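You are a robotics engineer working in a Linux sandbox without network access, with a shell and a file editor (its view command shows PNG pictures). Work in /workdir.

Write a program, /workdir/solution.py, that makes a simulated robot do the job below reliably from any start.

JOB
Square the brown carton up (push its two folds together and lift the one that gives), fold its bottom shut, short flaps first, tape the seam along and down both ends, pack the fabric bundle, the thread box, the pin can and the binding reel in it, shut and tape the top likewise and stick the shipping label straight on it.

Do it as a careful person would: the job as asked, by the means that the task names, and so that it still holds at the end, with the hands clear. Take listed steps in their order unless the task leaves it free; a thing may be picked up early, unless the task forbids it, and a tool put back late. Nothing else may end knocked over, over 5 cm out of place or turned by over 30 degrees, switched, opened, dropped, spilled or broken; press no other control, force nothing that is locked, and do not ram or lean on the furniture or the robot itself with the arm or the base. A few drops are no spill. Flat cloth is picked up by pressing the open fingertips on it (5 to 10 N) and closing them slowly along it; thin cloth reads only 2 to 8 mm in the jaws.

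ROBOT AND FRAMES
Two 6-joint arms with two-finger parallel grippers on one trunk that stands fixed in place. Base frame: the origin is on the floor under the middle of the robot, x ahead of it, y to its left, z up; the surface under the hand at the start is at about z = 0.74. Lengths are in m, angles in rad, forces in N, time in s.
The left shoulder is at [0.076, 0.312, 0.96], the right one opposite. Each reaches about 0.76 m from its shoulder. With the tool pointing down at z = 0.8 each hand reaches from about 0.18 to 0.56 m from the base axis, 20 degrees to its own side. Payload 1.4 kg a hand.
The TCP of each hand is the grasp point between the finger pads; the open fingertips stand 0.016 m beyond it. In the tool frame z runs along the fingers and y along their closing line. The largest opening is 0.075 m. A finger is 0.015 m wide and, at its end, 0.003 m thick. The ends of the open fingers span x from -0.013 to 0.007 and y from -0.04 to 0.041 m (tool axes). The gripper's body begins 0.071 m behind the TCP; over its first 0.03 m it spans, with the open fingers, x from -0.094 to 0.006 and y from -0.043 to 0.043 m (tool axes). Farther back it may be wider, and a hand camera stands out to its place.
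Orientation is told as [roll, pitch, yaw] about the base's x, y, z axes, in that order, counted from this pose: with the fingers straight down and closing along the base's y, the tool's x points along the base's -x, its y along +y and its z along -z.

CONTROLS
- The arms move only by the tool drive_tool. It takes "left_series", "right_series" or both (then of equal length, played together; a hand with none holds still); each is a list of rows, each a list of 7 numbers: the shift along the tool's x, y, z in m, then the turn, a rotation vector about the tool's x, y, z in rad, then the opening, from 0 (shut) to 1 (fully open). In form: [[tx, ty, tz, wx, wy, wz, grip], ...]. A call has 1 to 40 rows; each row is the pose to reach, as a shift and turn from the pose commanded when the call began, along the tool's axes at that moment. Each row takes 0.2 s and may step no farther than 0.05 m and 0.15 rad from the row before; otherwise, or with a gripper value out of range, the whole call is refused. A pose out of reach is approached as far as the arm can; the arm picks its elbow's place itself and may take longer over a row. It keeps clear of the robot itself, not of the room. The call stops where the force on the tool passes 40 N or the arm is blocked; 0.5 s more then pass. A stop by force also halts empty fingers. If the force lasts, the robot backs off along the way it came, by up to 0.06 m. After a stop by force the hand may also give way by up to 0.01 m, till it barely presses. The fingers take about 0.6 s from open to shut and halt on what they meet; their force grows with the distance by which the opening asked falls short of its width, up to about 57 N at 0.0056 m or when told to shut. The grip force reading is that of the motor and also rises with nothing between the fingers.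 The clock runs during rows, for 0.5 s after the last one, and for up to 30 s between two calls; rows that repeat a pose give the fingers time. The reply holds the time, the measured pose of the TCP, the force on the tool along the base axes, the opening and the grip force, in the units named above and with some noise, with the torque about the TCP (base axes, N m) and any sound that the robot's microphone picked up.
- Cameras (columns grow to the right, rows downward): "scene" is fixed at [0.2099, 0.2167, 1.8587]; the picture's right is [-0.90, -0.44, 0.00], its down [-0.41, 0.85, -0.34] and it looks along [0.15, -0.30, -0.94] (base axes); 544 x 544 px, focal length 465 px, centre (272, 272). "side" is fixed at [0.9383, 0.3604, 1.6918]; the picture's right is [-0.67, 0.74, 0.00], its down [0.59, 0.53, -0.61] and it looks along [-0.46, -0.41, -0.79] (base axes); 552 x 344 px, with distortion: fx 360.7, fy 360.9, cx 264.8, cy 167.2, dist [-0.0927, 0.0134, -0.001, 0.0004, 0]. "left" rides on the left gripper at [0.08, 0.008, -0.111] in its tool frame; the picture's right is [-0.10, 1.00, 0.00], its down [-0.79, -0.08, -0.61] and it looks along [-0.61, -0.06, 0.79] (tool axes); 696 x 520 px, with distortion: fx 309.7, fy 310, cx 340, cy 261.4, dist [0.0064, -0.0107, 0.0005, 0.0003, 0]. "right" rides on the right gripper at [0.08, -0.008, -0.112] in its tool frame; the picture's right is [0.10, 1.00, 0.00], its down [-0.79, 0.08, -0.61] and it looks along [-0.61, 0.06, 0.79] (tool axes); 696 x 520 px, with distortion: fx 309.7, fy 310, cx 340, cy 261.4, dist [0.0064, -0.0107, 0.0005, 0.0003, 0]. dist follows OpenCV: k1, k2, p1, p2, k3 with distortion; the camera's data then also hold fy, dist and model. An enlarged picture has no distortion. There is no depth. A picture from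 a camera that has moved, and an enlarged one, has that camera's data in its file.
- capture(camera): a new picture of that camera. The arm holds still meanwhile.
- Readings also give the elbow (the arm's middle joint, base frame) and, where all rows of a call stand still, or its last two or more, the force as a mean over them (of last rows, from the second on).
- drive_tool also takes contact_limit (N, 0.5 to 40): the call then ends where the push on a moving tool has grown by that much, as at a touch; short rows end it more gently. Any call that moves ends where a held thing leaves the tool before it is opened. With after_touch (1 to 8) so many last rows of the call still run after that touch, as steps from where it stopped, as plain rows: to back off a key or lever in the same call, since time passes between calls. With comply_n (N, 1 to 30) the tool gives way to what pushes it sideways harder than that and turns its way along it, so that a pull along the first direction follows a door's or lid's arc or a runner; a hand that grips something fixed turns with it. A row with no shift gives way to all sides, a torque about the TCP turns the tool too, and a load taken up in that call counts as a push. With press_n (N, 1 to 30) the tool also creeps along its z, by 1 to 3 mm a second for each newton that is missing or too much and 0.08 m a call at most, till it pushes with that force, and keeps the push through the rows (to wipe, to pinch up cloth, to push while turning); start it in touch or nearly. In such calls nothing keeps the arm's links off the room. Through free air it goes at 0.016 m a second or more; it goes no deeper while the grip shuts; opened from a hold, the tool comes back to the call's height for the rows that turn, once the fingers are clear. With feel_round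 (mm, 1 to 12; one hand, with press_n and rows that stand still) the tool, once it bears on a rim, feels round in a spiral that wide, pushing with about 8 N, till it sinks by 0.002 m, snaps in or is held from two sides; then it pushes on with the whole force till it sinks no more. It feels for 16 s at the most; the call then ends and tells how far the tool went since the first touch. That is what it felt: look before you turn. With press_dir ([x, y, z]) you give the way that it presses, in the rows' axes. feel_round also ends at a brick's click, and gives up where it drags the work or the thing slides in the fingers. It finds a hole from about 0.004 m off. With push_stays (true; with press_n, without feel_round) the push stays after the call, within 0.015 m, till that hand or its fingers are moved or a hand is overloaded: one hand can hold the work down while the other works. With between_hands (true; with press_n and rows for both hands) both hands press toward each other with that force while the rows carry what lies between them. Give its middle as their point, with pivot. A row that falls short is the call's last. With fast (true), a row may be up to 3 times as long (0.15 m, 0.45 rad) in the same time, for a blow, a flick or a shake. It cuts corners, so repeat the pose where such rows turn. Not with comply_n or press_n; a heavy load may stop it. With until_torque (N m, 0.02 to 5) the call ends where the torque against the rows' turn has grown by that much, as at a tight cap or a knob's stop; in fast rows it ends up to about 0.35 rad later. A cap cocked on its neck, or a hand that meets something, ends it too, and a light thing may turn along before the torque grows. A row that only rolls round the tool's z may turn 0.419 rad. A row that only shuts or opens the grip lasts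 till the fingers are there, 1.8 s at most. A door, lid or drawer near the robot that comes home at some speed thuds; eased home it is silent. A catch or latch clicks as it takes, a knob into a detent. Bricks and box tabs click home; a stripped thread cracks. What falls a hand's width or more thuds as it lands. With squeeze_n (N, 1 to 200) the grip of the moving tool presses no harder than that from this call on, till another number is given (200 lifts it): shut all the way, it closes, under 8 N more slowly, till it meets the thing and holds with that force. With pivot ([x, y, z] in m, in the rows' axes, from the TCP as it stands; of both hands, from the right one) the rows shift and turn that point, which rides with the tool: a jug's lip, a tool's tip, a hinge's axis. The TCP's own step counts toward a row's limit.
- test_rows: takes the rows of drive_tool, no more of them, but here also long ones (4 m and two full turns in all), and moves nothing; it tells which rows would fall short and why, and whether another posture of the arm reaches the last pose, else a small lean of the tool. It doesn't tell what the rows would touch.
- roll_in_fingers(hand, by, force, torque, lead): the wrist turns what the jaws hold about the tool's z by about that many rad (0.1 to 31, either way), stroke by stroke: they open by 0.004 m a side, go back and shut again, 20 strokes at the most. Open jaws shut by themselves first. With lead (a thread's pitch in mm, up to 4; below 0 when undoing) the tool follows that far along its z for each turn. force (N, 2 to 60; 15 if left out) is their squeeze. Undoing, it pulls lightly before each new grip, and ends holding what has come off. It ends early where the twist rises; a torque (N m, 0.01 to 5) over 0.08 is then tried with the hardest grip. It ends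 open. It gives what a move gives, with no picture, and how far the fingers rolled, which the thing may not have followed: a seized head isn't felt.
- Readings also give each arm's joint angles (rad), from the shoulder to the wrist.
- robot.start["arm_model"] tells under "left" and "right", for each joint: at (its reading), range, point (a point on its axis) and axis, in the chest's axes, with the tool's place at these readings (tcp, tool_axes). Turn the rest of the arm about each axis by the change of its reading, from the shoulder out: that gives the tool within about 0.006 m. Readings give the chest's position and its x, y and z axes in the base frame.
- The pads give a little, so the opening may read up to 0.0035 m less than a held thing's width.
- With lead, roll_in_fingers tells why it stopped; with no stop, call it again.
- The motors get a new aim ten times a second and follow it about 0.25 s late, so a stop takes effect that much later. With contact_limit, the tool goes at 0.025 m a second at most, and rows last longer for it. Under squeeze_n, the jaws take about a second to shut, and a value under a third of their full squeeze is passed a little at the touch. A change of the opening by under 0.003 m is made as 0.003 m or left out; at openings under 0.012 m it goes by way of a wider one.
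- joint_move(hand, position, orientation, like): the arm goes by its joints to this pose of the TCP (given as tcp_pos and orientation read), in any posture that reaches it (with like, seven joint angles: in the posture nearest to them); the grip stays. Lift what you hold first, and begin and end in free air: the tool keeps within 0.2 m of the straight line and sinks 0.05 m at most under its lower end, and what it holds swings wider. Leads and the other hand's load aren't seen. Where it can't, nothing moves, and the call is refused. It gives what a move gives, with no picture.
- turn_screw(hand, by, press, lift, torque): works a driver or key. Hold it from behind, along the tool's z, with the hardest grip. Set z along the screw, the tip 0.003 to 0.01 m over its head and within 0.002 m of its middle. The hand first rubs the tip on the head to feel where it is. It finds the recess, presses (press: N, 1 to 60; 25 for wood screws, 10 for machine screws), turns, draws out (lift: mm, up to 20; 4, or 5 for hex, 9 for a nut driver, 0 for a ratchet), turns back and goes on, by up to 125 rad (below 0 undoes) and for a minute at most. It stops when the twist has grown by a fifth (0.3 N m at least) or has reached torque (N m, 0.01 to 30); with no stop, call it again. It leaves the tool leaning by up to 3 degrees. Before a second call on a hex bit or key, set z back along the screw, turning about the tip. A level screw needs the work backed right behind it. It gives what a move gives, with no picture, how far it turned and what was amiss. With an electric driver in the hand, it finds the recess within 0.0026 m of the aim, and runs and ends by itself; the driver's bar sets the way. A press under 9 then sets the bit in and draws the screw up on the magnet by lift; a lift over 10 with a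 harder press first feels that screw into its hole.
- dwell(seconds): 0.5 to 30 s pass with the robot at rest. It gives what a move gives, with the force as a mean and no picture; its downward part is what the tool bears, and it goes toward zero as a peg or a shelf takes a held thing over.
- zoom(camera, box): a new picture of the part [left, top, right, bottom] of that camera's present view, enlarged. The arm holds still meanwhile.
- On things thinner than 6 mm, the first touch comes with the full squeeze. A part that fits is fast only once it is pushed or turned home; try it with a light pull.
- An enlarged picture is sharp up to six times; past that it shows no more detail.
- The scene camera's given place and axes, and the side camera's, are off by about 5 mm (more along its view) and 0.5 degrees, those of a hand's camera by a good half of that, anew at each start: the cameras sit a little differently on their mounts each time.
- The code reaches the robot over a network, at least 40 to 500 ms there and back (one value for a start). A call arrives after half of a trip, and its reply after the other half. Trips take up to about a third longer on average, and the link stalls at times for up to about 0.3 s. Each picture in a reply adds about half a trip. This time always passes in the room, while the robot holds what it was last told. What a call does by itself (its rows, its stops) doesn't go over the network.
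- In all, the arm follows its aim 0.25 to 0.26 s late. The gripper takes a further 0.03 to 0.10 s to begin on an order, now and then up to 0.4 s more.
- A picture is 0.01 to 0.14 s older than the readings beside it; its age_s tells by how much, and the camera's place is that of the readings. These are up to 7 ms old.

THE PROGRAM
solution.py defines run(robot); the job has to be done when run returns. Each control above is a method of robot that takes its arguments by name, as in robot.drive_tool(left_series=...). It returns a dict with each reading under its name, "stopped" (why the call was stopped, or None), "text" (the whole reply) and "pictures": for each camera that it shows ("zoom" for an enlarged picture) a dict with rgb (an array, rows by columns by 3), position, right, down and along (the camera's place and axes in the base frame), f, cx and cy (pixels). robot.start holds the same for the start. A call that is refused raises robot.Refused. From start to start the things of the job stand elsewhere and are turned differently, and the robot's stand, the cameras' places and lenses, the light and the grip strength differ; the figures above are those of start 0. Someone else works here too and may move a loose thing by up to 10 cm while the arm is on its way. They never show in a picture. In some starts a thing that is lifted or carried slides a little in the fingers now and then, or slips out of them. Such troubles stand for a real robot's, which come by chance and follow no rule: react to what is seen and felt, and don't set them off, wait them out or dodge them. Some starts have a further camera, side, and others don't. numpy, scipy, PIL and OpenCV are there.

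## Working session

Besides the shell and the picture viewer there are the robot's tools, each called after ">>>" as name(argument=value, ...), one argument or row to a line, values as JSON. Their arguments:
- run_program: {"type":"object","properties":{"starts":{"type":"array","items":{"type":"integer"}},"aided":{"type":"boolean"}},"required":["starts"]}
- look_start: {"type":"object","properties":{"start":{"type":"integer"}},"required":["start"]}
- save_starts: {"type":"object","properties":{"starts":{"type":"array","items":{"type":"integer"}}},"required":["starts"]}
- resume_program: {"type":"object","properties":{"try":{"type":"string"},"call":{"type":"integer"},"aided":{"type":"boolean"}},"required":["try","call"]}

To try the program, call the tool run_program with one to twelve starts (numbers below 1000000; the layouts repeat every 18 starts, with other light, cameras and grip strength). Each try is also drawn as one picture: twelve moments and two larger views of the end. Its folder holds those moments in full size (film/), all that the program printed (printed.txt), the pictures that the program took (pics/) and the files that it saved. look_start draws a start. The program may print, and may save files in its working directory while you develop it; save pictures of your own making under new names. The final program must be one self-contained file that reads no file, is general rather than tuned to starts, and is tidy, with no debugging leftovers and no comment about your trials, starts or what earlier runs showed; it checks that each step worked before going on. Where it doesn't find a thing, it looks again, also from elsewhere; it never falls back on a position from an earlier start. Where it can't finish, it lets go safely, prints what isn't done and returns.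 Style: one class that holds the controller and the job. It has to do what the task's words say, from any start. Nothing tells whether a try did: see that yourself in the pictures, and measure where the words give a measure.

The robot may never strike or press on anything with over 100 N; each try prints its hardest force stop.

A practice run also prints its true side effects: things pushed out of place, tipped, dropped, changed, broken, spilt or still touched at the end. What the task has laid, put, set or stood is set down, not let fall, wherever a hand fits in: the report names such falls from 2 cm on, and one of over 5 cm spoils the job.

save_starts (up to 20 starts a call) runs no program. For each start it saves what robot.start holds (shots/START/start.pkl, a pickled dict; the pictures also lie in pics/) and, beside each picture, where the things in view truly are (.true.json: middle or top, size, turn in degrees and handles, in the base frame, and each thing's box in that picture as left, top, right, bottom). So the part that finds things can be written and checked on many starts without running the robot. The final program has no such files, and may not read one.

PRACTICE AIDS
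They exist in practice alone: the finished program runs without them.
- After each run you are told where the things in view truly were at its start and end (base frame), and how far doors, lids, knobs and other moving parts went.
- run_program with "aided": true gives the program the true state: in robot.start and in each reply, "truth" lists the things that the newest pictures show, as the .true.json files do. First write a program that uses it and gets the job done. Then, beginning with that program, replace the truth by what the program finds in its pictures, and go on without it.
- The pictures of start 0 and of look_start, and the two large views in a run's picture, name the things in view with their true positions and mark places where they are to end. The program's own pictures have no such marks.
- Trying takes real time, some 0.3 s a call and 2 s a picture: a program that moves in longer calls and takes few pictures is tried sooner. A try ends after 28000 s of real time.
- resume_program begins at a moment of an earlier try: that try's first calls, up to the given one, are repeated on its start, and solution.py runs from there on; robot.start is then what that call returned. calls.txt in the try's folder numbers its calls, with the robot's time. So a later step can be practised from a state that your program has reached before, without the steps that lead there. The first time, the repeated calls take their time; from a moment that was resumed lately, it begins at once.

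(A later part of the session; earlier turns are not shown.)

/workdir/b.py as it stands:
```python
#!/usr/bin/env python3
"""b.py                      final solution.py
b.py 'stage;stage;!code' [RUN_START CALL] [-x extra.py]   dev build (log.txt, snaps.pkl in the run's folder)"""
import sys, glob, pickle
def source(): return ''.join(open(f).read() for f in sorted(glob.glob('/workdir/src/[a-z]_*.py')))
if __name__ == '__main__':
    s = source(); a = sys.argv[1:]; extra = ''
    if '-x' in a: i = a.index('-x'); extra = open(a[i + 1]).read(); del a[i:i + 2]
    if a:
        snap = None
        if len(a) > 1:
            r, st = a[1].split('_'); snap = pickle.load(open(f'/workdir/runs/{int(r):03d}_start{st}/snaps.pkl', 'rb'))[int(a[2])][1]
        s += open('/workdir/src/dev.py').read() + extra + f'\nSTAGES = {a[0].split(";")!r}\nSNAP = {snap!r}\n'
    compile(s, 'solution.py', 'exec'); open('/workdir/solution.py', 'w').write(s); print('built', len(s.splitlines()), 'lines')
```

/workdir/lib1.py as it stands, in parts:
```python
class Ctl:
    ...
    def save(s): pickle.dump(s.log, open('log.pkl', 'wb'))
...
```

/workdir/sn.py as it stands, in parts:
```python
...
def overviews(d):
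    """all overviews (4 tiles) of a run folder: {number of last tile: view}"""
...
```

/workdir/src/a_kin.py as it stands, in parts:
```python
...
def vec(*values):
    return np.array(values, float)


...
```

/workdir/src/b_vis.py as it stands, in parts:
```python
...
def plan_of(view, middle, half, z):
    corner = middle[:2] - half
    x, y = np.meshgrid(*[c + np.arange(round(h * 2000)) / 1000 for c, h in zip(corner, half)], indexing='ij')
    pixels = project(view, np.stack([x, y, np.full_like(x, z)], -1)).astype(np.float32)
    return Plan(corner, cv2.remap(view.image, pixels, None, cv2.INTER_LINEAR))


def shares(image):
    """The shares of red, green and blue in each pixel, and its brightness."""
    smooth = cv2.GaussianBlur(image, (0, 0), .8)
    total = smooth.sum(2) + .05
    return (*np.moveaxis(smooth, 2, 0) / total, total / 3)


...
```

View /workdir/v/m.png

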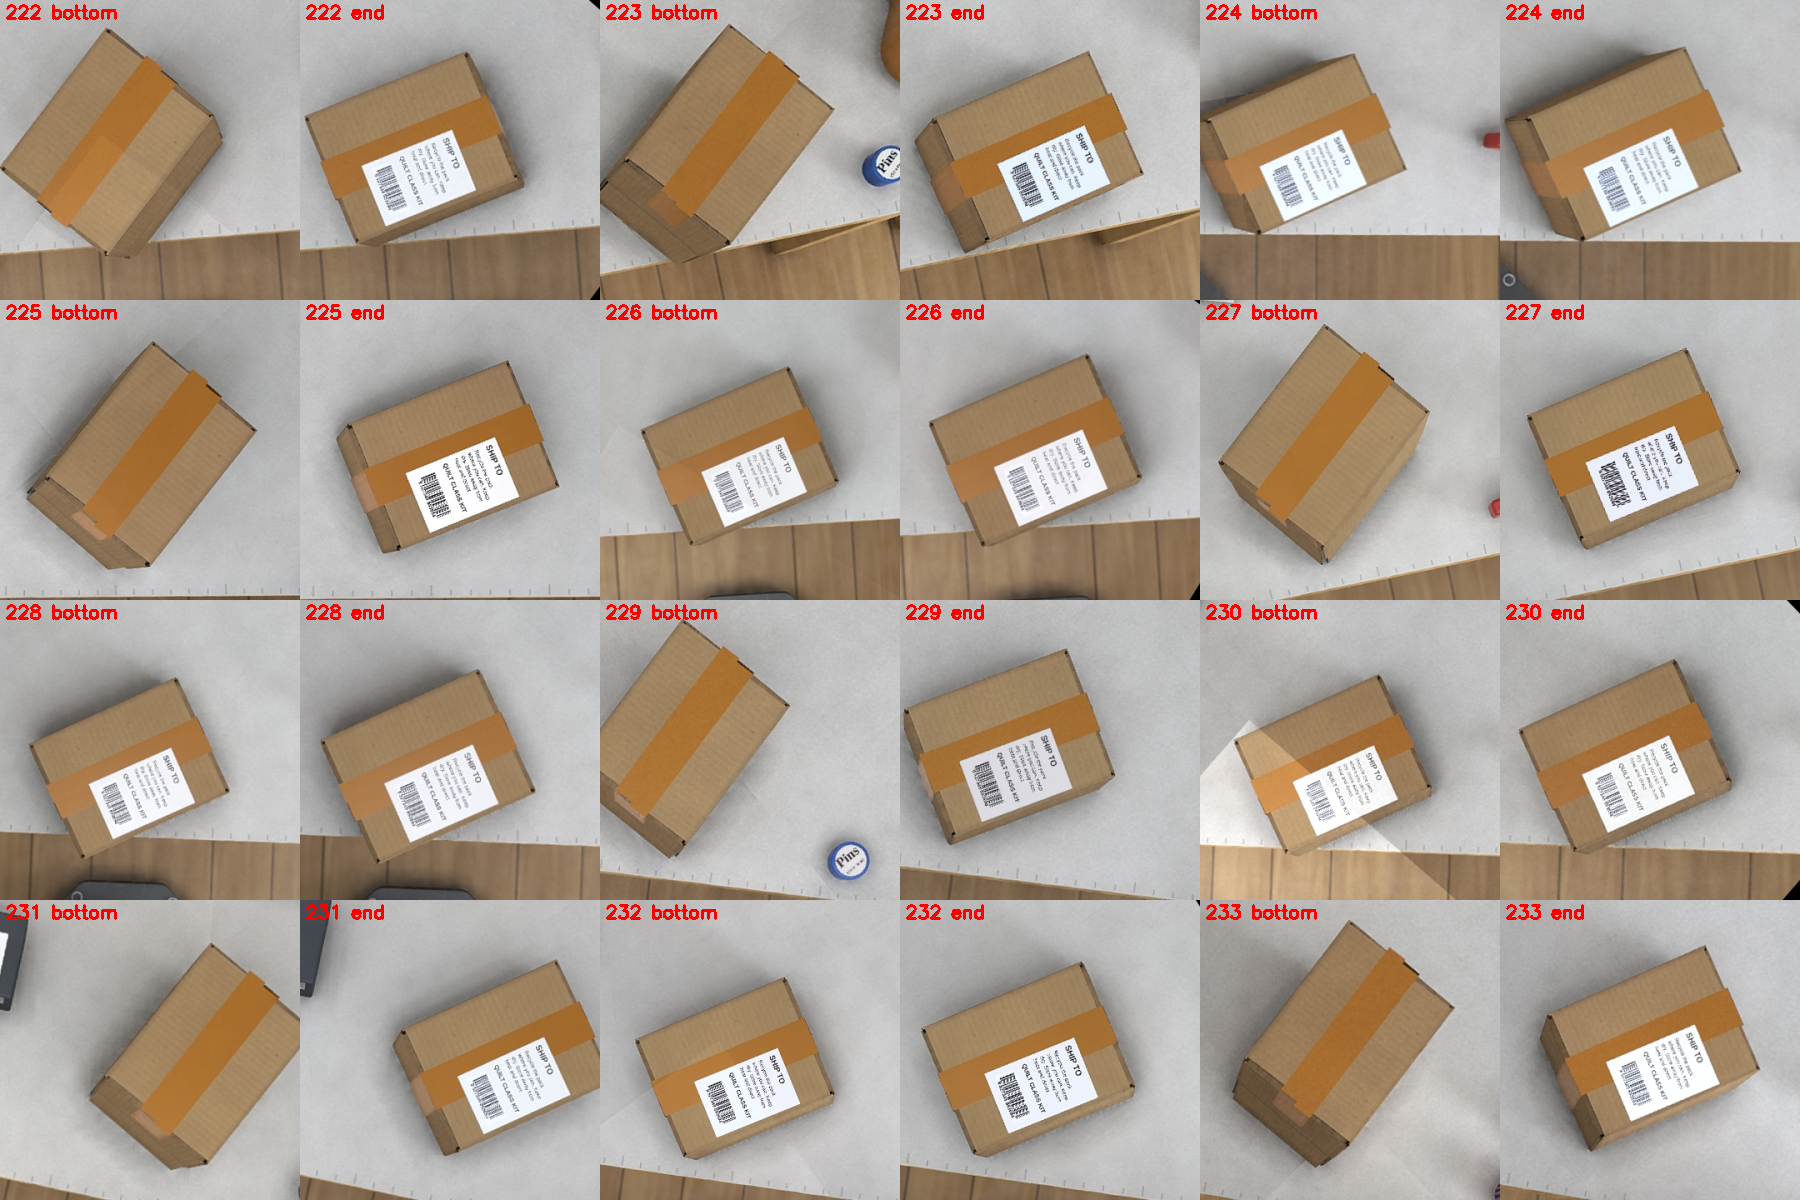

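```bash
cd /workdir && export OMP_NUM_THREADS=1 && python3 - <<'E'
from sn import *
T=[]
for s in (224,226,228,230,232):
    o=overviews(f'runs/096_start{s}'); best=[]
    for k in sorted(o)[-18:-12]:
        v=o[k](); r,g,b,l=shares(plan_of(v,vec(.46,-.05,0),vec(.12,.12),.9).image); best.append((np.percentile((r-b)*(l>.4),92),k))
    v=o[max(best)[1]](); im=cv2.resize(np.clip(plan_of(v,vec(.46,-.05,0),vec(.18,.18),.89).image[::-1,::-1]*190,0,255).astype(np.uint8),(300,300),interpolation=cv2.INTER_AREA); cv2.putText(im,f'{s} bottom',(5,18),0,.6,(255,0,0),2); T.append(im)
fs=sorted(glob.glob('runs/096_start225/pics/*.png'))[4:]
c=[l.split() for l in open('runs/096_start225/calls.txt')]; shots=[x for x in c if x[3] in('zoom','capture')]; fs=[f for f in sorted(glob.glob('runs/096_start225/pics/*.png')) if '000_' not in f]
print(' '.join(f"{x[0]}:{x[1]}{x[3][0]}" for x in c[92:150]))
sel=[(x[0],f) for x,f in zip(shots,fs) if 100<int(x[0])<146]; print([(n,f[-13:-4]) for n,f in sel])
b=[p for p in sel if int(p[0])<115][-2:]+[p for p in sel if int(p[0])>115][:1]+[p for p in sel if int(p[0])>115][-2:]
for n,f in b:
    im=cv2.resize(np.array(Image.open(f).convert('RGB')),(300,300),interpolation=cv2.INTER_AREA); cv2.putText(im,'225 call '+n,(5,18),0,.6,(255,0,0),2); T.append(im)
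T+=[T[0]*0]*(-len(T)%5)
Image.fromarray(np.vstack([np.hstack(T[i:i+5]) for i in range(0,len(T),5)])).save('v/m.png')
E
```

```text
93:166.2d 94:167.6d 95:176.6d 96:179.4d 97:179.7z 98:184.6d 99:186.8d 100:188.6d 101:190.6d 102:192.4d 103:194.3d 104:196.3d 105:197.7d 106:199.6d 107:205.4d 108:210.7d 109:212.1d 110:215.3d 111:216.3d 112:217.8d 113:219.4d 114:221.6d 115:222.5j 116:223.5j 117:223.8z 118:224.5z 119:224.8z 120:225.2z 121:225.6z 122:226.3z 123:231.4d 124:233.5d 125:235.3d 126:237.3d 127:239.2d 128:241.2d 129:243.1d 130:248.8d 131:254.1d 132:255.4d 133:259.3d 134:259.6z 135:260.3z 136:260.7z 137:261.1z 138:261.5z 139:270.3d 140:271.9d 141:273.0d 142:277.4d 143:278.6d 144:280.2d 145:285.6d 146:286.6j 147:286.9z 148:287.5z 149:287.9z 150:288.3z
[('117', '/144_zoom'), ('118', '/145_zoom'), ('119', '/146_zoom'), ('120', '/147_zoom'), ('121', '/148_zoom'), ('122', '/149_zoom'), ('134', '/163_zoom'), ('135', '/164_zoom'), ('136', '/165_zoom'), ('137', '/166_zoom'), ('138', '/167_zoom')]
```

View /workdir/v/m.png

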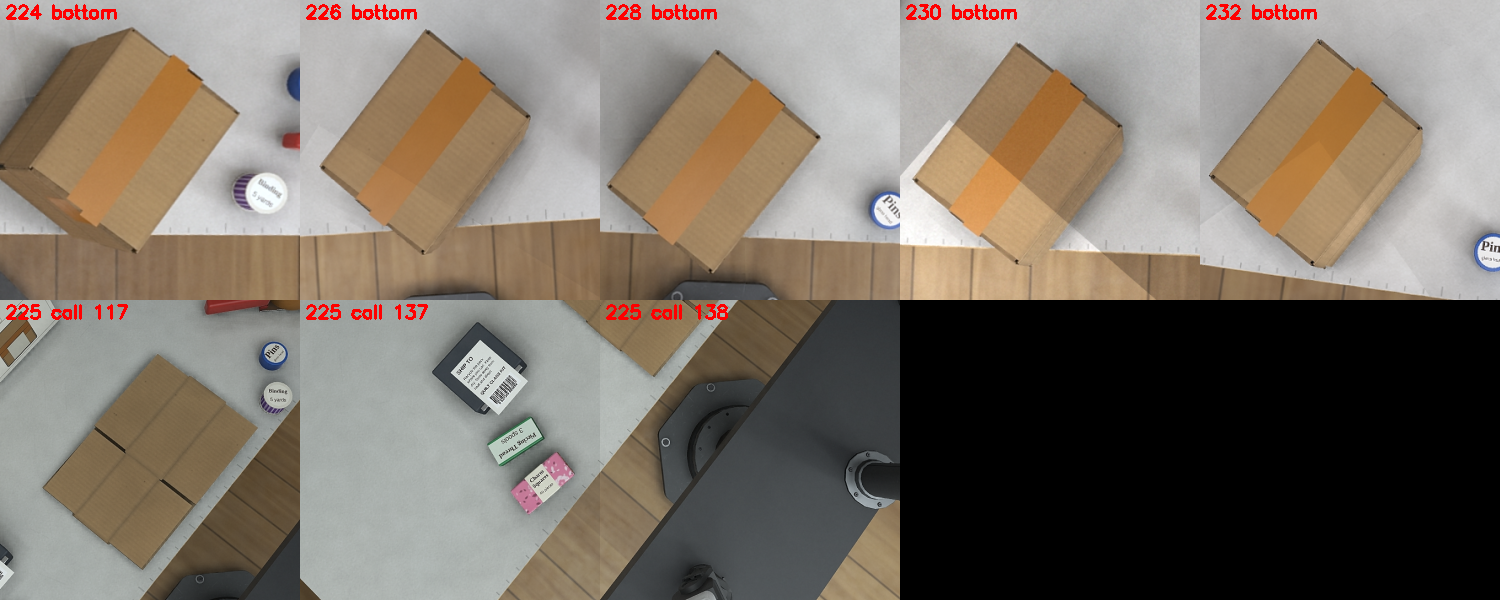

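```bash
cd /workdir && cmp solution.py final_096.py; grep -n "open(\|pickle\|truth\|import \|^class \|print(" solution.py; grep -n "#" solution.py | grep -iv "\-\-\-\-" | grep -i "run\b\|start\|trial\|tried"
```

```text
7:import contextlib
8:import itertools
9:from collections import namedtuple
11:import cv2
12:import numpy as np
13:from scipy.ndimage import map_coordinates
14:from scipy.optimize import least_squares
15:from scipy.spatial.transform import Rotation
942:class Packer:
1972:                print(f'Trying again, as {trouble}.')
1991:            print(f'Stopped, as {trouble}. Still to do: {", ".join(job)}.')
361:# A picture redrawn as seen from straight above: rows run along x and columns along y, 1 mm apart.grep: warning: stray \ before -
grep: warning: stray \ before -
grep: warning: stray \ before -
```

>>> run_program(
  starts=[234,235,236,237,238,239,240,241,242,243,244,245],
)

```text
start 234: the program ran to its end; ended at 1142 s after 469 calls; force stops 0; side effects: none; picture: runs/097_start234/film.png
truly, at the start (base frame, m): brown carton middle [0.461, 0.054, 0.742], turned -98.0 degrees; fabric bundle middle [0.379, 0.241, 0.756], turned -48.0 degrees; brown carton inside top [0.424, 0.059, 0.821], turned -98.0 degrees; thread box middle [0.493, 0.341, 0.755], turned -98.0 degrees; pin can middle [0.317, -0.277, 0.753], turned -61.0 degrees; binding reel middle [0.306, -0.437, 0.757], turned 66.0 degrees; shipping label middle [0.575, 0.243, 0.815], turned -98.0 degrees; brown carton back bottom flap middle [0.358, -0.09, 0.751], turned to 0.0 degrees (shut 90.0, open 0.0); brown carton back wall middle [0.441, -0.101, 0.751], turned to 178.0 degrees (shut 90.0, open 0.0); brown carton front bottom flap middle [0.379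, 0.065, 0.742], turned to 0.0 degrees (shut 90.0, open 0.0); brown carton back top flap middle [0.523, -0.111, 0.751], turned to 0.0 degrees (shut 90.0, open 0.0); brown carton left bottom flap middle [0.385, 0.088, 0.748], turned to 0.0 degrees (shut 90.0, open 0.0); brown carton left wall middle [0.464, 0.077, 0.748], turned to 2.0 degrees (shut 90.0, open 0.0); brown carton front top flap middle [0.544, 0.043, 0.742], turned to 0.0 degrees (shut 90.0, open 0.0); brown carton left top flap middle [0.543, 0.067, 0.748], turned to 0.0 degrees (shut 90.0, open 0.0); red tape gun middle [0.54, -0.334, 0.769], turned 2.0 degrees
truly, at the end (base frame, m): brown carton middle [0.534, -0.014, 0.785], turned -70.0 degrees; fabric bundle middle [0.48, 0.009, 0.763], turned 110.0 degrees; brown carton inside top [0.46, -0.041, 0.748], turned -70.0 degrees; thread box middle [0.421, -0.01, 0.762], turned 109.0 degrees; pin can middle [0.522, -0.09, 0.76], turned -40.0 degrees; binding reel middle [0.458, -0.098, 0.764], turned 145.0 degrees; shipping label middle [0.425, -0.05, 0.831], turned -160.0 degrees; red tape gun middle [0.426, -0.474, 0.769], turned -81.0 degrees
truly, parts that move: brown carton back bottom flap turns from 90 (shut) to 0 (open) degrees: 0 at the start, -7.2 to 90.3 on the way, 90 at the end; brown carton back wall turns from 90 (shut) to 0 (open) degrees: 178 at the start, 45 to 178 on the way, 90.3 at the end; brown carton front bottom flap turns from 90 (shut) to 0 (open) degrees: 0 at the start, -5.2 to 90.3 on the way, 90 at the end; brown carton back top flap turns from 90 (shut) to 0 (open) degrees: 0 at the start, -6.5 to 90.3 on the way, 90.2 at the end; brown carton left bottom flap turns from 90 (shut) to 0 (open) degrees: 0 at the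 start, -0.1 to 145.9 on the way, 89.7 at the end; brown carton left wall turns from 90 (shut) to 0 (open) degrees: 2 at the start, 2 to 135 on the way, 89.7 at the end; brown carton front top flap turns from 90 (shut) to 0 (open) degrees: 0 at the start, -15 to 90.3 on the way, 90.2 at the end; brown carton left top flap turns from 90 (shut) to 0 (open) degrees: 0 at the start, -1.3 to 123.6 on the way, 89.9 at the end

start 235: the program ran to its end; ended at 955 s after 466 calls; force stops 0; side effects: none; picture: runs/097_start235/film.png
truly, at the start (base frame, m): brown carton middle [0.429, 0.179, 0.742], turned -57.0 degrees; fabric bundle middle [0.266, 0.421, 0.756], turned -73.0 degrees; brown carton inside top [0.397, 0.158, 0.821], turned -57.0 degrees; thread box middle [0.398, 0.448, 0.755], turned -110.0 degrees; pin can middle [0.427, -0.296, 0.753], turned -135.0 degrees; binding reel middle [0.397, -0.186, 0.757], turned 115.0 degrees; shipping label middle [0.538, 0.451, 0.815], turned -113.0 degrees; label feeder middle [0.562, 0.441, 0.777], turned -113.0 degrees; brown carton right bottom flap middle [0.459, -0.015, 0.744], turned to -0.0 degrees (shut 90.0, open 0.0); brown carton back bottom flap middle [0.443, 0.002, 0.751], turned to 0.0 degrees (shut 90.0, open 0.0)
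truly, at the end (base frame, m): brown carton middle [0.532, 0.001, 0.785], turned -67.0 degrees; fabric bundle middle [0.476, 0.018, 0.763], turned 113.0 degrees; brown carton inside top [0.459, -0.031, 0.748], turned -67.0 degrees; thread box middle [0.416, -0.003, 0.762], turned 114.0 degrees; pin can middle [0.521, -0.067, 0.76], turned 85.0 degrees; binding reel middle [0.461, -0.079, 0.764], turned -161.0 degrees; shipping label middle [0.427, -0.048, 0.831], turned -156.0 degrees; red tape gun middle [0.511, -0.455, 0.769], turned -111.0 degrees
truly, parts that move: brown carton right bottom flap turns from 90 (shut) to 0 (open) degrees: -0 at the start, -0.5 to 138.9 on the way, 89.8 at the end; brown carton back bottom flap turns from 90 (shut) to 0 (open) degrees: 0 at the start, -7.4 to 90.3 on the way, 90 at the end; brown carton left wall turns from 90 (shut) to 0 (open) degrees: 2 at the start, 2 to 135 on the way, 89.5 at the end; brown carton left bottom flap turns from 90 (shut) to 0 (open) degrees: 0 at the start, 0 to 147.1 on the way, 89.7 at the end; brown carton left top flap turns from 90 (shut) to 0 (open) degrees: 0 at the start, -1.3 to 123.6 on the way, 89.9 at the end; brown carton front bottom flap turns from 90 (shut) to 0 (open) degrees: 0 at the start, -1.5 to 90.3 on the way, 90 at the end; brown carton front top flap turns from 90 (shut) to 0 (open) degrees: 0 at the start, -13.5 to 90.3 on the way, 90.2 at the end; brown carton back wall turns from 90 (shut) to 0 (open) degrees: 178 at the start, 45 to 178 on the way, 90.5 at the end

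start 236: the program ran to its end; ended at 1037 s after 494 calls; force stops 0; side effects: none; picture: runs/097_start236/film.png
truly, at the start (base frame, m): brown carton middle [0.49, 0.083, 0.742], turned -75.0 degrees; fabric bundle middle [0.476, 0.303, 0.756], turned 105.0 degrees; brown carton inside top [0.454, 0.073, 0.821], turned -75.0 degrees; thread box middle [0.567, 0.275, 0.755], turned -106.0 degrees; pin can middle [0.44, -0.234, 0.753], turned -104.0 degrees; binding reel middle [0.41, -0.359, 0.757], turned -60.0 degrees; shipping label middle [0.651, 0.254, 0.815], turned -96.0 degrees; brown carton back bottom flap middle [0.451, -0.09, 0.751], turned to 0.0 degrees (shut 90.0, open 0.0); brown carton front bottom flap middle [0.41, 0.061, 0.742], turned to 0.0 degrees (shut 90.0, open 0.0); brown carton left bottom flap middle [0.408, 0.084, 0.748], turned to 0.0 degrees (shut 90.0, open 0.0); brown carton back wall middle [0.532, -0.068, 0.751], turned to 178.0 degrees (shut 90.0, open 0.0); brown carton left wall middle [0.484, 0.105, 0.748], turned to 2.0 degrees (shut 90.0, open 0.0); brown carton back top flap middle [0.612, -0.046, 0.751], turned to 0.0 degrees (shut 90.0, open 0.0); brown carton front top flap middle [0.571, 0.105, 0.742], turned to 0.0 degrees (shut 90.0, open 0.0); brown carton left top flap middle [0.561, 0.126, 0.748], turned to 0.0 degrees (shut 90.0, open 0.0)
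truly, at the end (base frame, m): brown carton middle [0.525, -0.002, 0.785], turned -67.0 degrees; fabric bundle middle [0.473, 0.01, 0.763], turned -68.0 degrees; brown carton inside top [0.452, -0.033, 0.748], turned -67.0 degrees; thread box middle [0.413, -0.007, 0.762], turned 112.0 degrees; pin can middle [0.518, -0.075, 0.76], turned 54.0 degrees; binding reel middle [0.455, -0.079, 0.764], turned 55.0 degrees; shipping label middle [0.418, -0.046, 0.831], turned -158.0 degrees; red tape gun middle [0.514, -0.469, 0.769], turned -91.0 degrees
truly, parts that move: brown carton back bottom flap turns from 90 (shut) to 0 (open) degrees: 0 at the start, -7.3 to 90.3 on the way, 90 at the end; brown carton front bottom flap turns from 90 (shut) to 0 (open) degrees: 0 at the start, -4.4 to 90.3 on the way, 90 at the end; brown carton left bottom flap turns from 90 (shut) to 0 (open) degrees: 0 at the start, 0 to 139.4 on the way, 89.7 at the end; brown carton back wall turns from 90 (shut) to 0 (open) degrees: 178 at the start, 45 to 178 on the way, 90.3 at the end; brown carton left wall turns from 90 (shut) to 0 (open) degrees: 2 at the start, 2 to 135 on the way, 89.7 at the end; brown carton back top flap turns from 90 (shut) to 0 (open) degrees: 0 at the start, -6.5 to 90.3 on the way, 90.2 at the end; brown carton front top flap turns from 90 (shut) to 0 (open) degrees: 0 at the start, -13.7 to 90.3 on the way, 90.2 at the end; brown carton left top flap turns from 90 (shut) to 0 (open) degrees: 0 at the start, -1.3 to 123.6 on the way, 89.9 at the end
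Trying again, as a thing has slipped out of the jaws.

start 237: the program ran to its end; ended at 1126 s after 490 calls; force stops 0; side effects: none; picture: runs/097_start237/film.png
truly, at the start (base frame, m): brown carton middle [0.545, -0.106, 0.742], turned -126.0 degrees; fabric bundle middle [0.432, 0.191, 0.756], turned -159.0 degrees; brown carton inside top [0.514, -0.084, 0.821], turned -126.0 degrees; thread box middle [0.42, 0.054, 0.755], turned -120.0 degrees; pin can middle [0.344, -0.315, 0.753], turned -68.0 degrees; binding reel middle [0.292, -0.455, 0.757], turned 132.0 degrees; shipping label middle [0.659, 0.099, 0.815], turned -133.0 degrees; brown carton back bottom flap middle [0.386, -0.183, 0.751], turned to 0.0 degrees (shut 90.0, open 0.0); brown carton back wall middle [0.453, -0.232, 0.751], turned to 178.0 degrees (shut 90.0, open 0.0); brown carton back top flap middle [0.52, -0.281, 0.751], turned to 0.0 degrees (shut 90.0, open 0.0); brown carton front bottom flap middle [0.477, -0.057, 0.742], turned to 0.0 degrees (shut 90.0, open 0.0); brown carton left bottom flap middle [0.494, -0.04, 0.748], turned to 0.0 degrees (shut 90.0, open 0.0); brown carton left wall middle [0.558, -0.087, 0.748], turned to 2.0 degrees (shut 90.0, open 0.0); brown carton front top flap middle [0.612, -0.155, 0.742], turned to 0.0 degrees (shut 90.0, open 0.0); brown carton left top flap middle [0.623, -0.133, 0.748], turned to 0.0 degrees (shut 90.0, open 0.0); red tape gun middle [0.508, -0.516, 0.769], turned 3.0 degrees
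truly, at the end (base frame, m): brown carton middle [0.534, -0.032, 0.785], turned -67.0 degrees; fabric bundle middle [0.48, -0.016, 0.763], turned 110.0 degrees; brown carton inside top [0.461, -0.063, 0.748], turned -67.0 degrees; thread box middle [0.423, -0.036, 0.762], turned 110.0 degrees; pin can middle [0.52, -0.107, 0.76], turned -46.0 degrees; binding reel middle [0.46, -0.116, 0.764], turned -177.0 degrees; shipping label middle [0.423, -0.07, 0.831], turned -158.0 degrees; red tape gun middle [0.337, -0.556, 0.769], turned -130.0 degrees
truly, parts that move: brown carton back bottom flap turns from 90 (shut) to 0 (open) degrees: 0 at the start, -7.2 to 90.3 on the way, 90 at the end; brown carton back wall turns from 90 (shut) to 0 (open) degrees: 178 at the start, 45 to 178 on the way, 90.3 at the end; brown carton back top flap turns from 90 (shut) to 0 (open) degrees: 0 at the start, -7.6 to 90.3 on the way, 90.2 at the end; brown carton front bottom flap turns from 90 (shut) to 0 (open) degrees: 0 at the start, -5.9 to 90.3 on the way, 90 at the end; brown carton left bottom flap turns from 90 (shut) to 0 (open) degrees: 0 at the start, 0 to 144.3 on the way, 89.7 at the end; brown carton left wall turns from 90 (shut) to 0 (open) degrees: 2 at the start, 2 to 135 on the way, 89.7 at the end; brown carton front top flap turns from 90 (shut) to 0 (open) degrees: 0 at the start, -13.4 to 90.3 on the way, 90.2 at the end; brown carton left top flap turns from 90 (shut) to 0 (open) degrees: 0 at the start, -1.1 to 120.5 on the way, 89.9 at the end

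start 238: the program ran to its end; ended at 988 s after 455 calls; force stops 0; side effects: none; picture: runs/097_start238/film.png
truly, at the start (base frame, m): brown carton middle [0.449, 0.078, 0.742], turned -89.0 degrees; fabric bundle middle [0.431, 0.345, 0.756], turned -139.0 degrees; brown carton inside top [0.411, 0.078, 0.821], turned -89.0 degrees; thread box middle [0.568, 0.265, 0.755], turned -95.0 degrees; pin can middle [0.378, -0.235, 0.753], turned -85.0 degrees; binding reel middle [0.378, -0.338, 0.757], turned -12.0 degrees; shipping label middle [0.672, 0.247, 0.815], turned -115.0 degrees; brown carton back bottom flap middle [0.368, -0.079, 0.751], turned to 0.0 degrees (shut 90.0, open 0.0); brown carton back wall middle [0.451, -0.077, 0.751], turned to 178.0 degrees (shut 90.0, open 0.0); brown carton left bottom flap middle [0.369, 0.101, 0.748], turned to 0.0 degrees (shut 90.0, open 0.0); brown carton front bottom flap middle [0.366, 0.077, 0.742], turned to 0.0 degrees (shut 90.0, open 0.0); brown carton left wall middle [0.449, 0.102, 0.748], turned to 2.0 degrees (shut 90.0, open 0.0); brown carton back top flap middle [0.534, -0.076, 0.751], turned to 0.0 degrees (shut 90.0, open 0.0); brown carton left top flap middle [0.528, 0.103, 0.748], turned to 0.0 degrees (shut 90.0, open 0.0); brown carton front top flap middle [0.532, 0.08, 0.742], turned to 0.0 degrees (shut 90.0, open 0.0); label feeder middle [0.696, 0.236, 0.777], turned -115.0 degrees
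truly, at the end (base frame, m): brown carton middle [0.536, 0.008, 0.785], turned -66.0 degrees; fabric bundle middle [0.485, 0.021, 0.763], turned 112.0 degrees; brown carton inside top [0.463, -0.024, 0.748], turned -66.0 degrees; thread box middle [0.424, 0.0, 0.762], turned 113.0 degrees; pin can middle [0.525, -0.064, 0.76], turned 119.0 degrees; binding reel middle [0.464, -0.075, 0.764], turned 99.0 degrees; shipping label middle [0.43, -0.039, 0.831], turned -156.0 degrees; red tape gun middle [0.45, -0.449, 0.769], turned -120.0 degrees
truly, parts that move: brown carton back bottom flap turns from 90 (shut) to 0 (open) degrees: 0 at the start, -7.1 to 90.3 on the way, 90 at the end; brown carton back wall turns from 90 (shut) to 0 (open) degrees: 178 at the start, 45 to 178 on the way, 90.2 at the end; brown carton left bottom flap turns from 90 (shut) to 0 (open) degrees: 0 at the start, 0 to 143.2 on the way, 89.7 at the end; brown carton front bottom flap turns from 90 (shut) to 0 (open) degrees: 0 at the start, -5.7 to 90.3 on the way, 90 at the end; brown carton left wall turns from 90 (shut) to 0 (open) degrees: 2 at the start, 2 to 135 on the way, 89.8 at the end; brown carton back top flap turns from 90 (shut) to 0 (open) degrees: 0 at the start, -6.4 to 90.3 on the way, 90.2 at the end; brown carton left top flap turns from 90 (shut) to 0 (open) degrees: 0 at the start, -1.3 to 123.6 on the way, 89.9 at the end; brown carton front top flap turns from 90 (shut) to 0 (open) degrees: 0 at the start, -13 to 90.3 on the way, 90.2 at the end

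start 239: the program ran to its end; ended at 943 s after 463 calls; force stops 0; side effects: none; picture: runs/097_start239/film.png
truly, at the start (base frame, m): brown carton middle [0.499, 0.164, 0.742], turned -90.0 degrees; fabric bundle middle [0.415, 0.359, 0.756], turned 75.0 degrees; brown carton inside top [0.462, 0.164, 0.821], turned -90.0 degrees; thread box middle [0.518, 0.42, 0.755], turned -93.0 degrees; pin can middle [0.438, -0.167, 0.753], turned -144.0 degrees; binding reel middle [0.44, -0.312, 0.757], turned 58.0 degrees; shipping label middle [0.635, 0.4, 0.815], turned -76.0 degrees; brown carton left bottom flap middle [0.42, 0.187, 0.748], turned to 0.0 degrees (shut 90.0, open 0.0); brown carton front bottom flap middle [0.416, 0.164, 0.742], turned to 0.0 degrees (shut 90.0, open 0.0); brown carton left wall middle [0.499, 0.188, 0.748], turned to 2.0 degrees (shut 90.0, open 0.0); brown carton back bottom flap middle [0.417, 0.008, 0.751], turned to 0.0 degrees (shut 90.0, open 0.0); brown carton left top flap middle [0.578, 0.188, 0.748], turned to 0.0 degrees (shut 90.0, open 0.0); brown carton front top flap middle [0.583, 0.165, 0.742], turned to 0.0 degrees (shut 90.0, open 0.0); brown carton right bottom flap middle [0.421, -0.016, 0.744], turned to -0.0 degrees (shut 90.0, open 0.0); brown carton back wall middle [0.5, 0.008, 0.751], turned to 178.0 degrees (shut 90.0, open 0.0); brown carton right wall middle [0.501, -0.016, 0.744], turned to 2.0 degrees (shut 90.0, open 0.0)
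truly, at the end (base frame, m): brown carton middle [0.521, -0.004, 0.785], turned -68.0 degrees; fabric bundle middle [0.471, 0.011, 0.763], turned -69.0 degrees; brown carton inside top [0.447, -0.034, 0.748], turned -68.0 degrees; thread box middle [0.411, -0.007, 0.762], turned 108.0 degrees; pin can middle [0.506, -0.076, 0.76], turned 148.0 degrees; binding reel middle [0.443, -0.083, 0.764], turned 140.0 degrees; shipping label middle [0.412, -0.051, 0.831], turned -159.0 degrees
truly, parts that move: brown carton left bottom flap turns from 90 (shut) to 0 (open) degrees: 0 at the start, 0 to 145.8 on the way, 89.7 at the end; brown carton front bottom flap turns from 90 (shut) to 0 (open) degrees: 0 at the start, -1.9 to 90.3 on the way, 90 at the end; brown carton left wall turns from 90 (shut) to 0 (open) degrees: 2 at the start, 2 to 135 on the way, 89.5 at the end; brown carton back bottom flap turns from 90 (shut) to 0 (open) degrees: 0 at the start, -7.2 to 90.3 on the way, 90 at the end; brown carton left top flap turns from 90 (shut) to 0 (open) degrees: 0 at the start, -1.6 to 123.7 on the way, 89.9 at the end; brown carton front top flap turns from 90 (shut) to 0 (open) degrees: 0 at the start, -13.4 to 90.3 on the way, 90.2 at the end; brown carton right bottom flap turns from 90 (shut) to 0 (open) degrees: -0 at the start, -0.8 to 147.5 on the way, 89.8 at the end; brown carton back wall turns from 90 (shut) to 0 (open) degrees: 178 at the start, 45 to 178 on the way, 90.5 at the end

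start 240: the program ran to its end; ended at 1114 s after 469 calls; force stops 0; side effects: none; picture: runs/097_start240/film.png
truly, at the start (base frame, m): brown carton middle [0.505, 0.148, 0.742], turned -85.0 degrees; fabric bundle middle [0.358, 0.318, 0.756], turned -87.0 degrees; brown carton inside top [0.467, 0.145, 0.821], turned -85.0 degrees; thread box middle [0.486, 0.345, 0.755], turned -91.0 degrees; pin can middle [0.461, -0.346, 0.753], turned -111.0 degrees; binding reel middle [0.399, -0.196, 0.757], turned -11.0 degrees; shipping label middle [0.576, 0.357, 0.815], turned -85.0 degrees; brown carton left bottom flap middle [0.423, 0.166, 0.748], turned to 0.0 degrees (shut 90.0, open 0.0); brown carton front bottom flap middle [0.421, 0.142, 0.742], turned to 0.0 degrees (shut 90.0, open 0.0); brown carton left wall middle [0.503, 0.172, 0.748], turned to 2.0 degrees (shut 90.0, open 0.0); brown carton left top flap middle [0.582, 0.178, 0.748], turned to 0.0 degrees (shut 90.0, open 0.0); brown carton back bottom flap middle [0.434, -0.014, 0.751], turned to 0.0 degrees (shut 90.0, open 0.0); label feeder middle [0.602, 0.359, 0.777], turned -85.0 degrees; brown carton front top flap middle [0.588, 0.155, 0.742], turned to 0.0 degrees (shut 90.0, open 0.0); brown carton right bottom flap middle [0.44, -0.037, 0.744], turned to -0.0 degrees (shut 90.0, open 0.0); brown carton back wall middle [0.517, -0.007, 0.751], turned to 178.0 degrees (shut 90.0, open 0.0)
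truly, at the end (base frame, m): brown carton middle [0.532, 0.011, 0.785], turned -66.0 degrees; fabric bundle middle [0.479, 0.031, 0.763], turned 112.0 degrees; brown carton inside top [0.459, -0.021, 0.748], turned -66.0 degrees; thread box middle [0.425, 0.004, 0.762], turned 114.0 degrees; binding reel middle [0.463, -0.068, 0.764], turned 100.0 degrees; shipping label middle [0.424, -0.032, 0.831], turned -156.0 degrees
truly, parts that move: brown carton left bottom flap turns from 90 (shut) to 0 (open) degrees: 0 at the start, -0.4 to 147.2 on the way, 89.7 at the end; brown carton front bottom flap turns from 90 (shut) to 0 (open) degrees: 0 at the start, -4.9 to 90.3 on the way, 90 at the end; brown carton left wall turns from 90 (shut) to 0 (open) degrees: 2 at the start, 2 to 135 on the way, 89.7 at the end; brown carton left top flap turns from 90 (shut) to 0 (open) degrees: 0 at the start, -1.3 to 123.7 on the way, 89.9 at the end; brown carton back bottom flap turns from 90 (shut) to 0 (open) degrees: 0 at the start, -8 to 90.3 on the way, 90 at the end; brown carton front top flap turns from 90 (shut) to 0 (open) degrees: 0 at the start, -13.1 to 90.3 on the way, 90.2 at the end; brown carton right bottom flap turns from 90 (shut) to 0 (open) degrees: -0 at the start, -0 to 142.8 on the way, 89.7 at the end; brown carton back wall turns from 90 (shut) to 0 (open) degrees: 178 at the start, 45 to 178 on the way, 90.3 at the end

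start 241: the program ran to its end; ended at 1177 s after 486 calls; force stops 0; side effects: none; picture: runs/097_start241/film.png
truly, at the start (base frame, m): brown carton middle [0.461, 0.269, 0.742], turned -78.0 degrees; fabric bundle middle [0.33, 0.447, 0.756], turned -74.0 degrees; brown carton inside top [0.425, 0.262, 0.821], turned -78.0 degrees; thread box middle [0.419, 0.462, 0.755], turned -84.0 degrees; pin can middle [0.412, -0.06, 0.753], turned 99.0 degrees; binding reel middle [0.416, -0.18, 0.757], turned -67.0 degrees; shipping label middle [0.507, 0.485, 0.815], turned -78.0 degrees; brown carton back bottom flap middle [0.411, 0.1, 0.751], turned to 0.0 degrees (shut 90.0, open 0.0); brown carton right bottom flap middle [0.419, 0.077, 0.744], turned to -0.0 degrees (shut 90.0, open 0.0); brown carton left bottom flap middle [0.379, 0.276, 0.748], turned to 0.0 degrees (shut 90.0, open 0.0); brown carton front bottom flap middle [0.38, 0.253, 0.742], turned to 0.0 degrees (shut 90.0, open 0.0); brown carton back wall middle [0.493, 0.116, 0.751], turned to 178.0 degrees (shut 90.0, open 0.0); brown carton left wall middle [0.457, 0.292, 0.748], turned to 2.0 degrees (shut 90.0, open 0.0); label feeder middle [0.533, 0.49, 0.777], turned -78.0 degrees; brown carton left top flap middle [0.535, 0.308, 0.748], turned to 0.0 degrees (shut 90.0, open 0.0); brown carton front top flap middle [0.543, 0.286, 0.742], turned to 0.0 degrees (shut 90.0, open 0.0)
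truly, at the end (base frame, m): brown carton middle [0.54, 0.008, 0.785], turned -68.0 degrees; fabric bundle middle [0.486, 0.03, 0.763], turned 111.0 degrees; brown carton inside top [0.466, -0.021, 0.748], turned -68.0 degrees; thread box middle [0.427, 0.01, 0.762], turned 112.0 degrees; pin can middle [0.531, -0.061, 0.76], turned -46.0 degrees; binding reel middle [0.47, -0.067, 0.764], turned 163.0 degrees; shipping label middle [0.429, -0.033, 0.831], turned -159.0 degrees; label feeder middle [0.533, 0.49, 0.777], turned -78.0 degrees
truly, parts that move: brown carton back bottom flap turns from 90 (shut) to 0 (open) degrees: 0 at the start, -7.7 to 90.3 on the way, 90 at the end; brown carton right bottom flap turns from 90 (shut) to 0 (open) degrees: -0 at the start, -0.2 to 140.3 on the way, 89.7 at the end; brown carton left bottom flap turns from 90 (shut) to 0 (open) degrees: 0 at the start, 0 to 148.5 on the way, 89.7 at the end; brown carton front bottom flap turns from 90 (shut) to 0 (open) degrees: 0 at the start, -3.6 to 90.3 on the way, 90 at the end; brown carton back wall turns from 90 (shut) to 0 (open) degrees: 178 at the start, 45 to 178 on the way, 90.4 at the end; brown carton left wall turns from 90 (shut) to 0 (open) degrees: 2 at the start, 2 to 135 on the way, 89.6 at the end; brown carton left top flap turns from 90 (shut) to 0 (open) degrees: 0 at the start, -1.1 to 123.6 on the way, 89.9 at the end; brown carton front top flap turns from 90 (shut) to 0 (open) degrees: 0 at the start, -13.6 to 90.3 on the way, 90.2 at the end

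start 242: the program ran to its end; ended at 1043 s after 471 calls; force stops 0; side effects: none; picture: runs/097_start242/film.png
truly, at the start (base frame, m): brown carton middle [0.551, 0.139, 0.742], turned -111.0 degrees; fabric bundle middle [0.411, 0.406, 0.756], turned 69.0 degrees; brown carton inside top [0.516, 0.153, 0.821], turned -111.0 degrees; thread box middle [0.508, 0.41, 0.755], turned -86.0 degrees; pin can middle [0.408, -0.163, 0.753], turned 148.0 degrees; binding reel middle [0.403, -0.258, 0.757], turned -123.0 degrees; shipping label middle [0.597, 0.444, 0.815], turned -77.0 degrees; brown carton right bottom flap middle [0.412, 0.001, 0.744], turned to -0.0 degrees (shut 90.0, open 0.0); brown carton back bottom flap middle [0.417, 0.024, 0.751], turned to 0.0 degrees (shut 90.0, open 0.0); brown carton back wall middle [0.495, -0.006, 0.751], turned to 178.0 degrees (shut 90.0, open 0.0); brown carton back top flap middle [0.573, -0.036, 0.751], turned to 0.0 degrees (shut 90.0, open 0.0); brown carton front bottom flap middle [0.474, 0.17, 0.742], turned to 0.0 degrees (shut 90.0, open 0.0); brown carton left bottom flap middle [0.486, 0.19, 0.748], turned to 0.0 degrees (shut 90.0, open 0.0); brown carton left wall middle [0.56, 0.161, 0.748], turned to 2.0 degrees (shut 90.0, open 0.0)
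truly, at the end (base frame, m): brown carton middle [0.539, 0.01, 0.785], turned -65.0 degrees; fabric bundle middle [0.483, 0.027, 0.763], turned -68.0 degrees; brown carton inside top [0.466, -0.023, 0.748], turned -65.0 degrees; thread box middle [0.426, 0.005, 0.762], turned -68.0 degrees; pin can middle [0.53, -0.061, 0.76], turned -179.0 degrees; binding reel middle [0.469, -0.071, 0.764], turned -11.0 degrees; shipping label middle [0.429, -0.033, 0.831], turned -155.0 degrees; red tape gun middle [0.464, -0.448, 0.769], turned -97.0 degrees
truly, parts that move: brown carton right bottom flap turns from 90 (shut) to 0 (open) degrees: -0 at the start, -0 to 90 on the way, 89.9 at the end; brown carton back bottom flap turns from 90 (shut) to 0 (open) degrees: 0 at the start, -7.6 to 90.3 on the way, 90 at the end; brown carton back wall turns from 90 (shut) to 0 (open) degrees: 178 at the start, 45 to 178 on the way, 90.2 at the end; brown carton back top flap turns from 90 (shut) to 0 (open) degrees: 0 at the start, -5.7 to 90.3 on the way, 90.2 at the end; brown carton front bottom flap turns from 90 (shut) to 0 (open) degrees: 0 at the start, -5.4 to 90.3 on the way, 90 at the end; brown carton left bottom flap turns from 90 (shut) to 0 (open) degrees: 0 at the start, 0 to 146.3 on the way, 89.7 at the end; brown carton left wall turns from 90 (shut) to 0 (open) degrees: 2 at the start, 2 to 135 on the way, 89.8 at the end; brown carton left top flap turns from 90 (shut) to 0 (open) degrees: 0 at the start, -1 to 123.6 on the way, 89.9 at the end

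start 243: the program ran to its end; ended at 1079 s after 498 calls; force stops 0; side effects: none; picture: runs/097_start243/film.png
truly, at the start (base frame, m): brown carton middle [0.456, 0.074, 0.742], turned -90.0 degrees; fabric bundle middle [0.356, 0.353, 0.756], turned -99.0 degrees; brown carton inside top [0.418, 0.074, 0.821], turned -90.0 degrees; thread box middle [0.44, 0.332, 0.755], turned 73.0 degrees; pin can middle [0.33, -0.262, 0.753], turned -1.0 degrees; binding reel middle [0.333, -0.344, 0.757], turned -143.0 degrees; shipping label middle [0.543, 0.277, 0.815], turned -90.0 degrees; brown carton back bottom flap middle [0.374, -0.082, 0.751], turned to 0.0 degrees (shut 90.0, open 0.0); brown carton back wall middle [0.457, -0.082, 0.751], turned to 178.0 degrees (shut 90.0, open 0.0); brown carton front bottom flap middle [0.373, 0.074, 0.742], turned to 0.0 degrees (shut 90.0, open 0.0); brown carton left bottom flap middle [0.376, 0.097, 0.748], turned to 0.0 degrees (shut 90.0, open 0.0); brown carton back top flap middle [0.54, -0.081, 0.751], turned to 0.0 degrees (shut 90.0, open 0.0); brown carton left wall middle [0.456, 0.098, 0.748], turned to 2.0 degrees (shut 90.0, open 0.0); brown carton front top flap middle [0.539, 0.075, 0.742], turned to 0.0 degrees (shut 90.0, open 0.0); label feeder middle [0.569, 0.277, 0.777], turned -90.0 degrees; brown carton left top flap middle [0.535, 0.098, 0.748], turned to 0.0 degrees (shut 90.0, open 0.0)
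truly, at the end (base frame, m): brown carton middle [0.528, -0.029, 0.785], turned -67.0 degrees; fabric bundle middle [0.477, -0.013, 0.763], turned 112.0 degrees; brown carton inside top [0.455, -0.061, 0.748], turned -67.0 degrees; thread box middle [0.413, -0.032, 0.762], turned -67.0 degrees; pin can middle [0.518, -0.099, 0.76], turned 127.0 degrees; binding reel middle [0.455, -0.112, 0.764], turned -40.0 degrees; shipping label middle [0.418, -0.073, 0.831], turned -157.0 degrees; red tape gun middle [0.454, -0.551, 0.769], turned -130.0 degrees
truly, parts that move: brown carton back bottom flap turns from 90 (shut) to 0 (open) degrees: 0 at the start, -7.5 to 90.3 on the way, 90 at the end; brown carton back wall turns from 90 (shut) to 0 (open) degrees: 178 at the start, 45 to 178 on the way, 90.3 at the end; brown carton front bottom flap turns from 90 (shut) to 0 (open) degrees: 0 at the start, -4.9 to 90.3 on the way, 90 at the end; brown carton left bottom flap turns from 90 (shut) to 0 (open) degrees: 0 at the start, -1.1 to 145.3 on the way, 89.7 at the end; brown carton back top flap turns from 90 (shut) to 0 (open) degrees: 0 at the start, -8 to 90.3 on the way, 90.2 at the end; brown carton left wall turns from 90 (shut) to 0 (open) degrees: 2 at the start, 2 to 135 on the way, 89.7 at the end; brown carton front top flap turns from 90 (shut) to 0 (open) degrees: 0 at the start, -15.4 to 90.3 on the way, 90.2 at the end; brown carton left top flap turns from 90 (shut) to 0 (open) degrees: 0 at the start, -1.4 to 123.6 on the way, 89.9 at the end
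Trying again, as a thing has slipped out of the jaws.

start 244: the program ran to its end; ended at 1242 s after 539 calls; force stops 0; side effects: none; picture: runs/097_start244/film.png
truly, at the start (base frame, m): brown carton middle [0.516, 0.256, 0.742], turned -86.0 degrees; fabric bundle middle [0.41, 0.45, 0.756], turned -82.0 degrees; brown carton inside top [0.478, 0.254, 0.821], turned -86.0 degrees; thread box middle [0.5, 0.453, 0.755], turned -92.0 degrees; pin can middle [0.399, -0.073, 0.753], turned 116.0 degrees; binding reel middle [0.435, -0.223, 0.757], turned -34.0 degrees; shipping label middle [0.591, 0.464, 0.815], turned -86.0 degrees; brown carton left bottom flap middle [0.435, 0.275, 0.748], turned to 0.0 degrees (shut 90.0, open 0.0); brown carton front bottom flap middle [0.433, 0.251, 0.742], turned to 0.0 degrees (shut 90.0, open 0.0); brown carton left wall middle [0.514, 0.28, 0.748], turned to 2.0 degrees (shut 90.0, open 0.0); label feeder middle [0.616, 0.465, 0.777], turned -86.0 degrees; brown carton left top flap middle [0.594, 0.285, 0.748], turned to 0.0 degrees (shut 90.0, open 0.0); brown carton front top flap middle [0.599, 0.262, 0.742], turned to 0.0 degrees (shut 90.0, open 0.0); brown carton back bottom flap middle [0.443, 0.096, 0.751], turned to 0.0 degrees (shut 90.0, open 0.0); brown carton right bottom flap middle [0.448, 0.072, 0.744], turned to -0.0 degrees (shut 90.0, open 0.0); brown carton back wall middle [0.526, 0.101, 0.751], turned to 178.0 degrees (shut 90.0, open 0.0)
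truly, at the end (base frame, m): brown carton middle [0.54, 0.01, 0.785], turned -69.0 degrees; fabric bundle middle [0.486, 0.027, 0.763], turned 110.0 degrees; thread box middle [0.427, 0.009, 0.762], turned 111.0 degrees; shipping label middle [0.43, -0.028, 0.831], turned -159.0 degrees
truly, parts that move: brown carton left bottom flap turns from 90 (shut) to 0 (open) degrees: 0 at the start, 0 to 146 on the way, 89.7 at the end; brown carton front bottom flap turns from 90 (shut) to 0 (open) degrees: 0 at the start, -4.1 to 90.3 on the way, 90 at the end; brown carton left wall turns from 90 (shut) to 0 (open) degrees: 2 at the start, 2 to 135 on the way, 89.7 at the end; brown carton left top flap turns from 90 (shut) to 0 (open) degrees: 0 at the start, -1.3 to 123.7 on the way, 89.9 at the end; brown carton front top flap turns from 90 (shut) to 0 (open) degrees: 0 at the start, -12.7 to 90.3 on the way, 90.2 at the end; brown carton back bottom flap turns from 90 (shut) to 0 (open) degrees: 0 at the start, -7.7 to 90.3 on the way, 90 at the end; brown carton right bottom flap turns from 90 (shut) to 0 (open) degrees: -0 at the start, -0.7 to 141.1 on the way, 89.7 at the end; brown carton back wall turns from 90 (shut) to 0 (open) degrees: 178 at the start, 45 to 178 on the way, 90.3 at the end

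start 245: the program ran to its end; ended at 1033 s after 490 calls; force stops 0; side effects: none; picture: runs/097_start245/film.png
truly, at the start (base frame, m): brown carton middle [0.536, 0.155, 0.742], turned -112.0 degrees; fabric bundle middle [0.29, 0.394, 0.756], turned 111.0 degrees; brown carton inside top [0.501, 0.169, 0.821], turned -112.0 degrees; thread box middle [0.337, 0.273, 0.755], turned -86.0 degrees; pin can middle [0.419, -0.115, 0.753], turned -60.0 degrees; binding reel middle [0.475, -0.225, 0.757], turned -65.0 degrees; shipping label middle [0.479, 0.455, 0.815], turned -91.0 degrees; brown carton left bottom flap middle [0.471, 0.206, 0.748], turned to 0.0 degrees (shut 90.0, open 0.0); label feeder middle [0.505, 0.454, 0.777], turned -91.0 degrees; brown carton front bottom flap middle [0.458, 0.186, 0.742], turned to 0.0 degrees (shut 90.0, open 0.0); brown carton left wall middle [0.545, 0.177, 0.748], turned to 2.0 degrees (shut 90.0, open 0.0); brown carton back bottom flap middle [0.4, 0.041, 0.751], turned to 0.0 degrees (shut 90.0, open 0.0); brown carton right bottom flap middle [0.395, 0.018, 0.744], turned to -0.0 degrees (shut 90.0, open 0.0); brown carton left top flap middle [0.618, 0.147, 0.748], turned to 0.0 degrees (shut 90.0, open 0.0); brown carton back wall middle [0.477, 0.01, 0.751], turned to 178.0 degrees (shut 90.0, open 0.0); brown carton front top flap middle [0.613, 0.124, 0.742], turned to 0.0 degrees (shut 90.0, open 0.0)
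truly, at the end (base frame, m): brown carton middle [0.537, 0.008, 0.785], turned -66.0 degrees; fabric bundle middle [0.483, 0.026, 0.763], turned -68.0 degrees; brown carton inside top [0.464, -0.024, 0.748], turned -66.0 degrees; thread box middle [0.427, 0.002, 0.762], turned 113.0 degrees; pin can middle [0.526, -0.061, 0.76], turned -104.0 degrees; binding reel middle [0.466, -0.075, 0.764], turned -131.0 degrees; shipping label middle [0.427, -0.035, 0.831], turned -157.0 degrees; label feeder middle [0.505, 0.454, 0.777], turned -91.0 degrees
truly, parts that move: brown carton left bottom flap turns from 90 (shut) to 0 (open) degrees: 0 at the start, 0 to 146.3 on the way, 89.7 at the end; brown carton front bottom flap turns from 90 (shut) to 0 (open) degrees: 0 at the start, -4.7 to 90.3 on the way, 90 at the end; brown carton left wall turns from 90 (shut) to 0 (open) degrees: 2 at the start, 2 to 135 on the way, 89.8 at the end; brown carton back bottom flap turns from 90 (shut) to 0 (open) degrees: 0 at the start, -7.9 to 90.3 on the way, 90 at the end; brown carton right bottom flap turns from 90 (shut) to 0 (open) degrees: -0 at the start, -0 to 112.3 on the way, 89.8 at the end; brown carton left top flap turns from 90 (shut) to 0 (open) degrees: 0 at the start, -1.2 to 123.6 on the way, 89.9 at the end; brown carton back wall turns from 90 (shut) to 0 (open) degrees: 178 at the start, 45 to 178 on the way, 90.2 at the end; brown carton front top flap turns from 90 (shut) to 0 (open) degrees: 0 at the start, -12 to 90.3 on the way, 90 at the end
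Trying again, as a thing has slipped out of the jaws.
```

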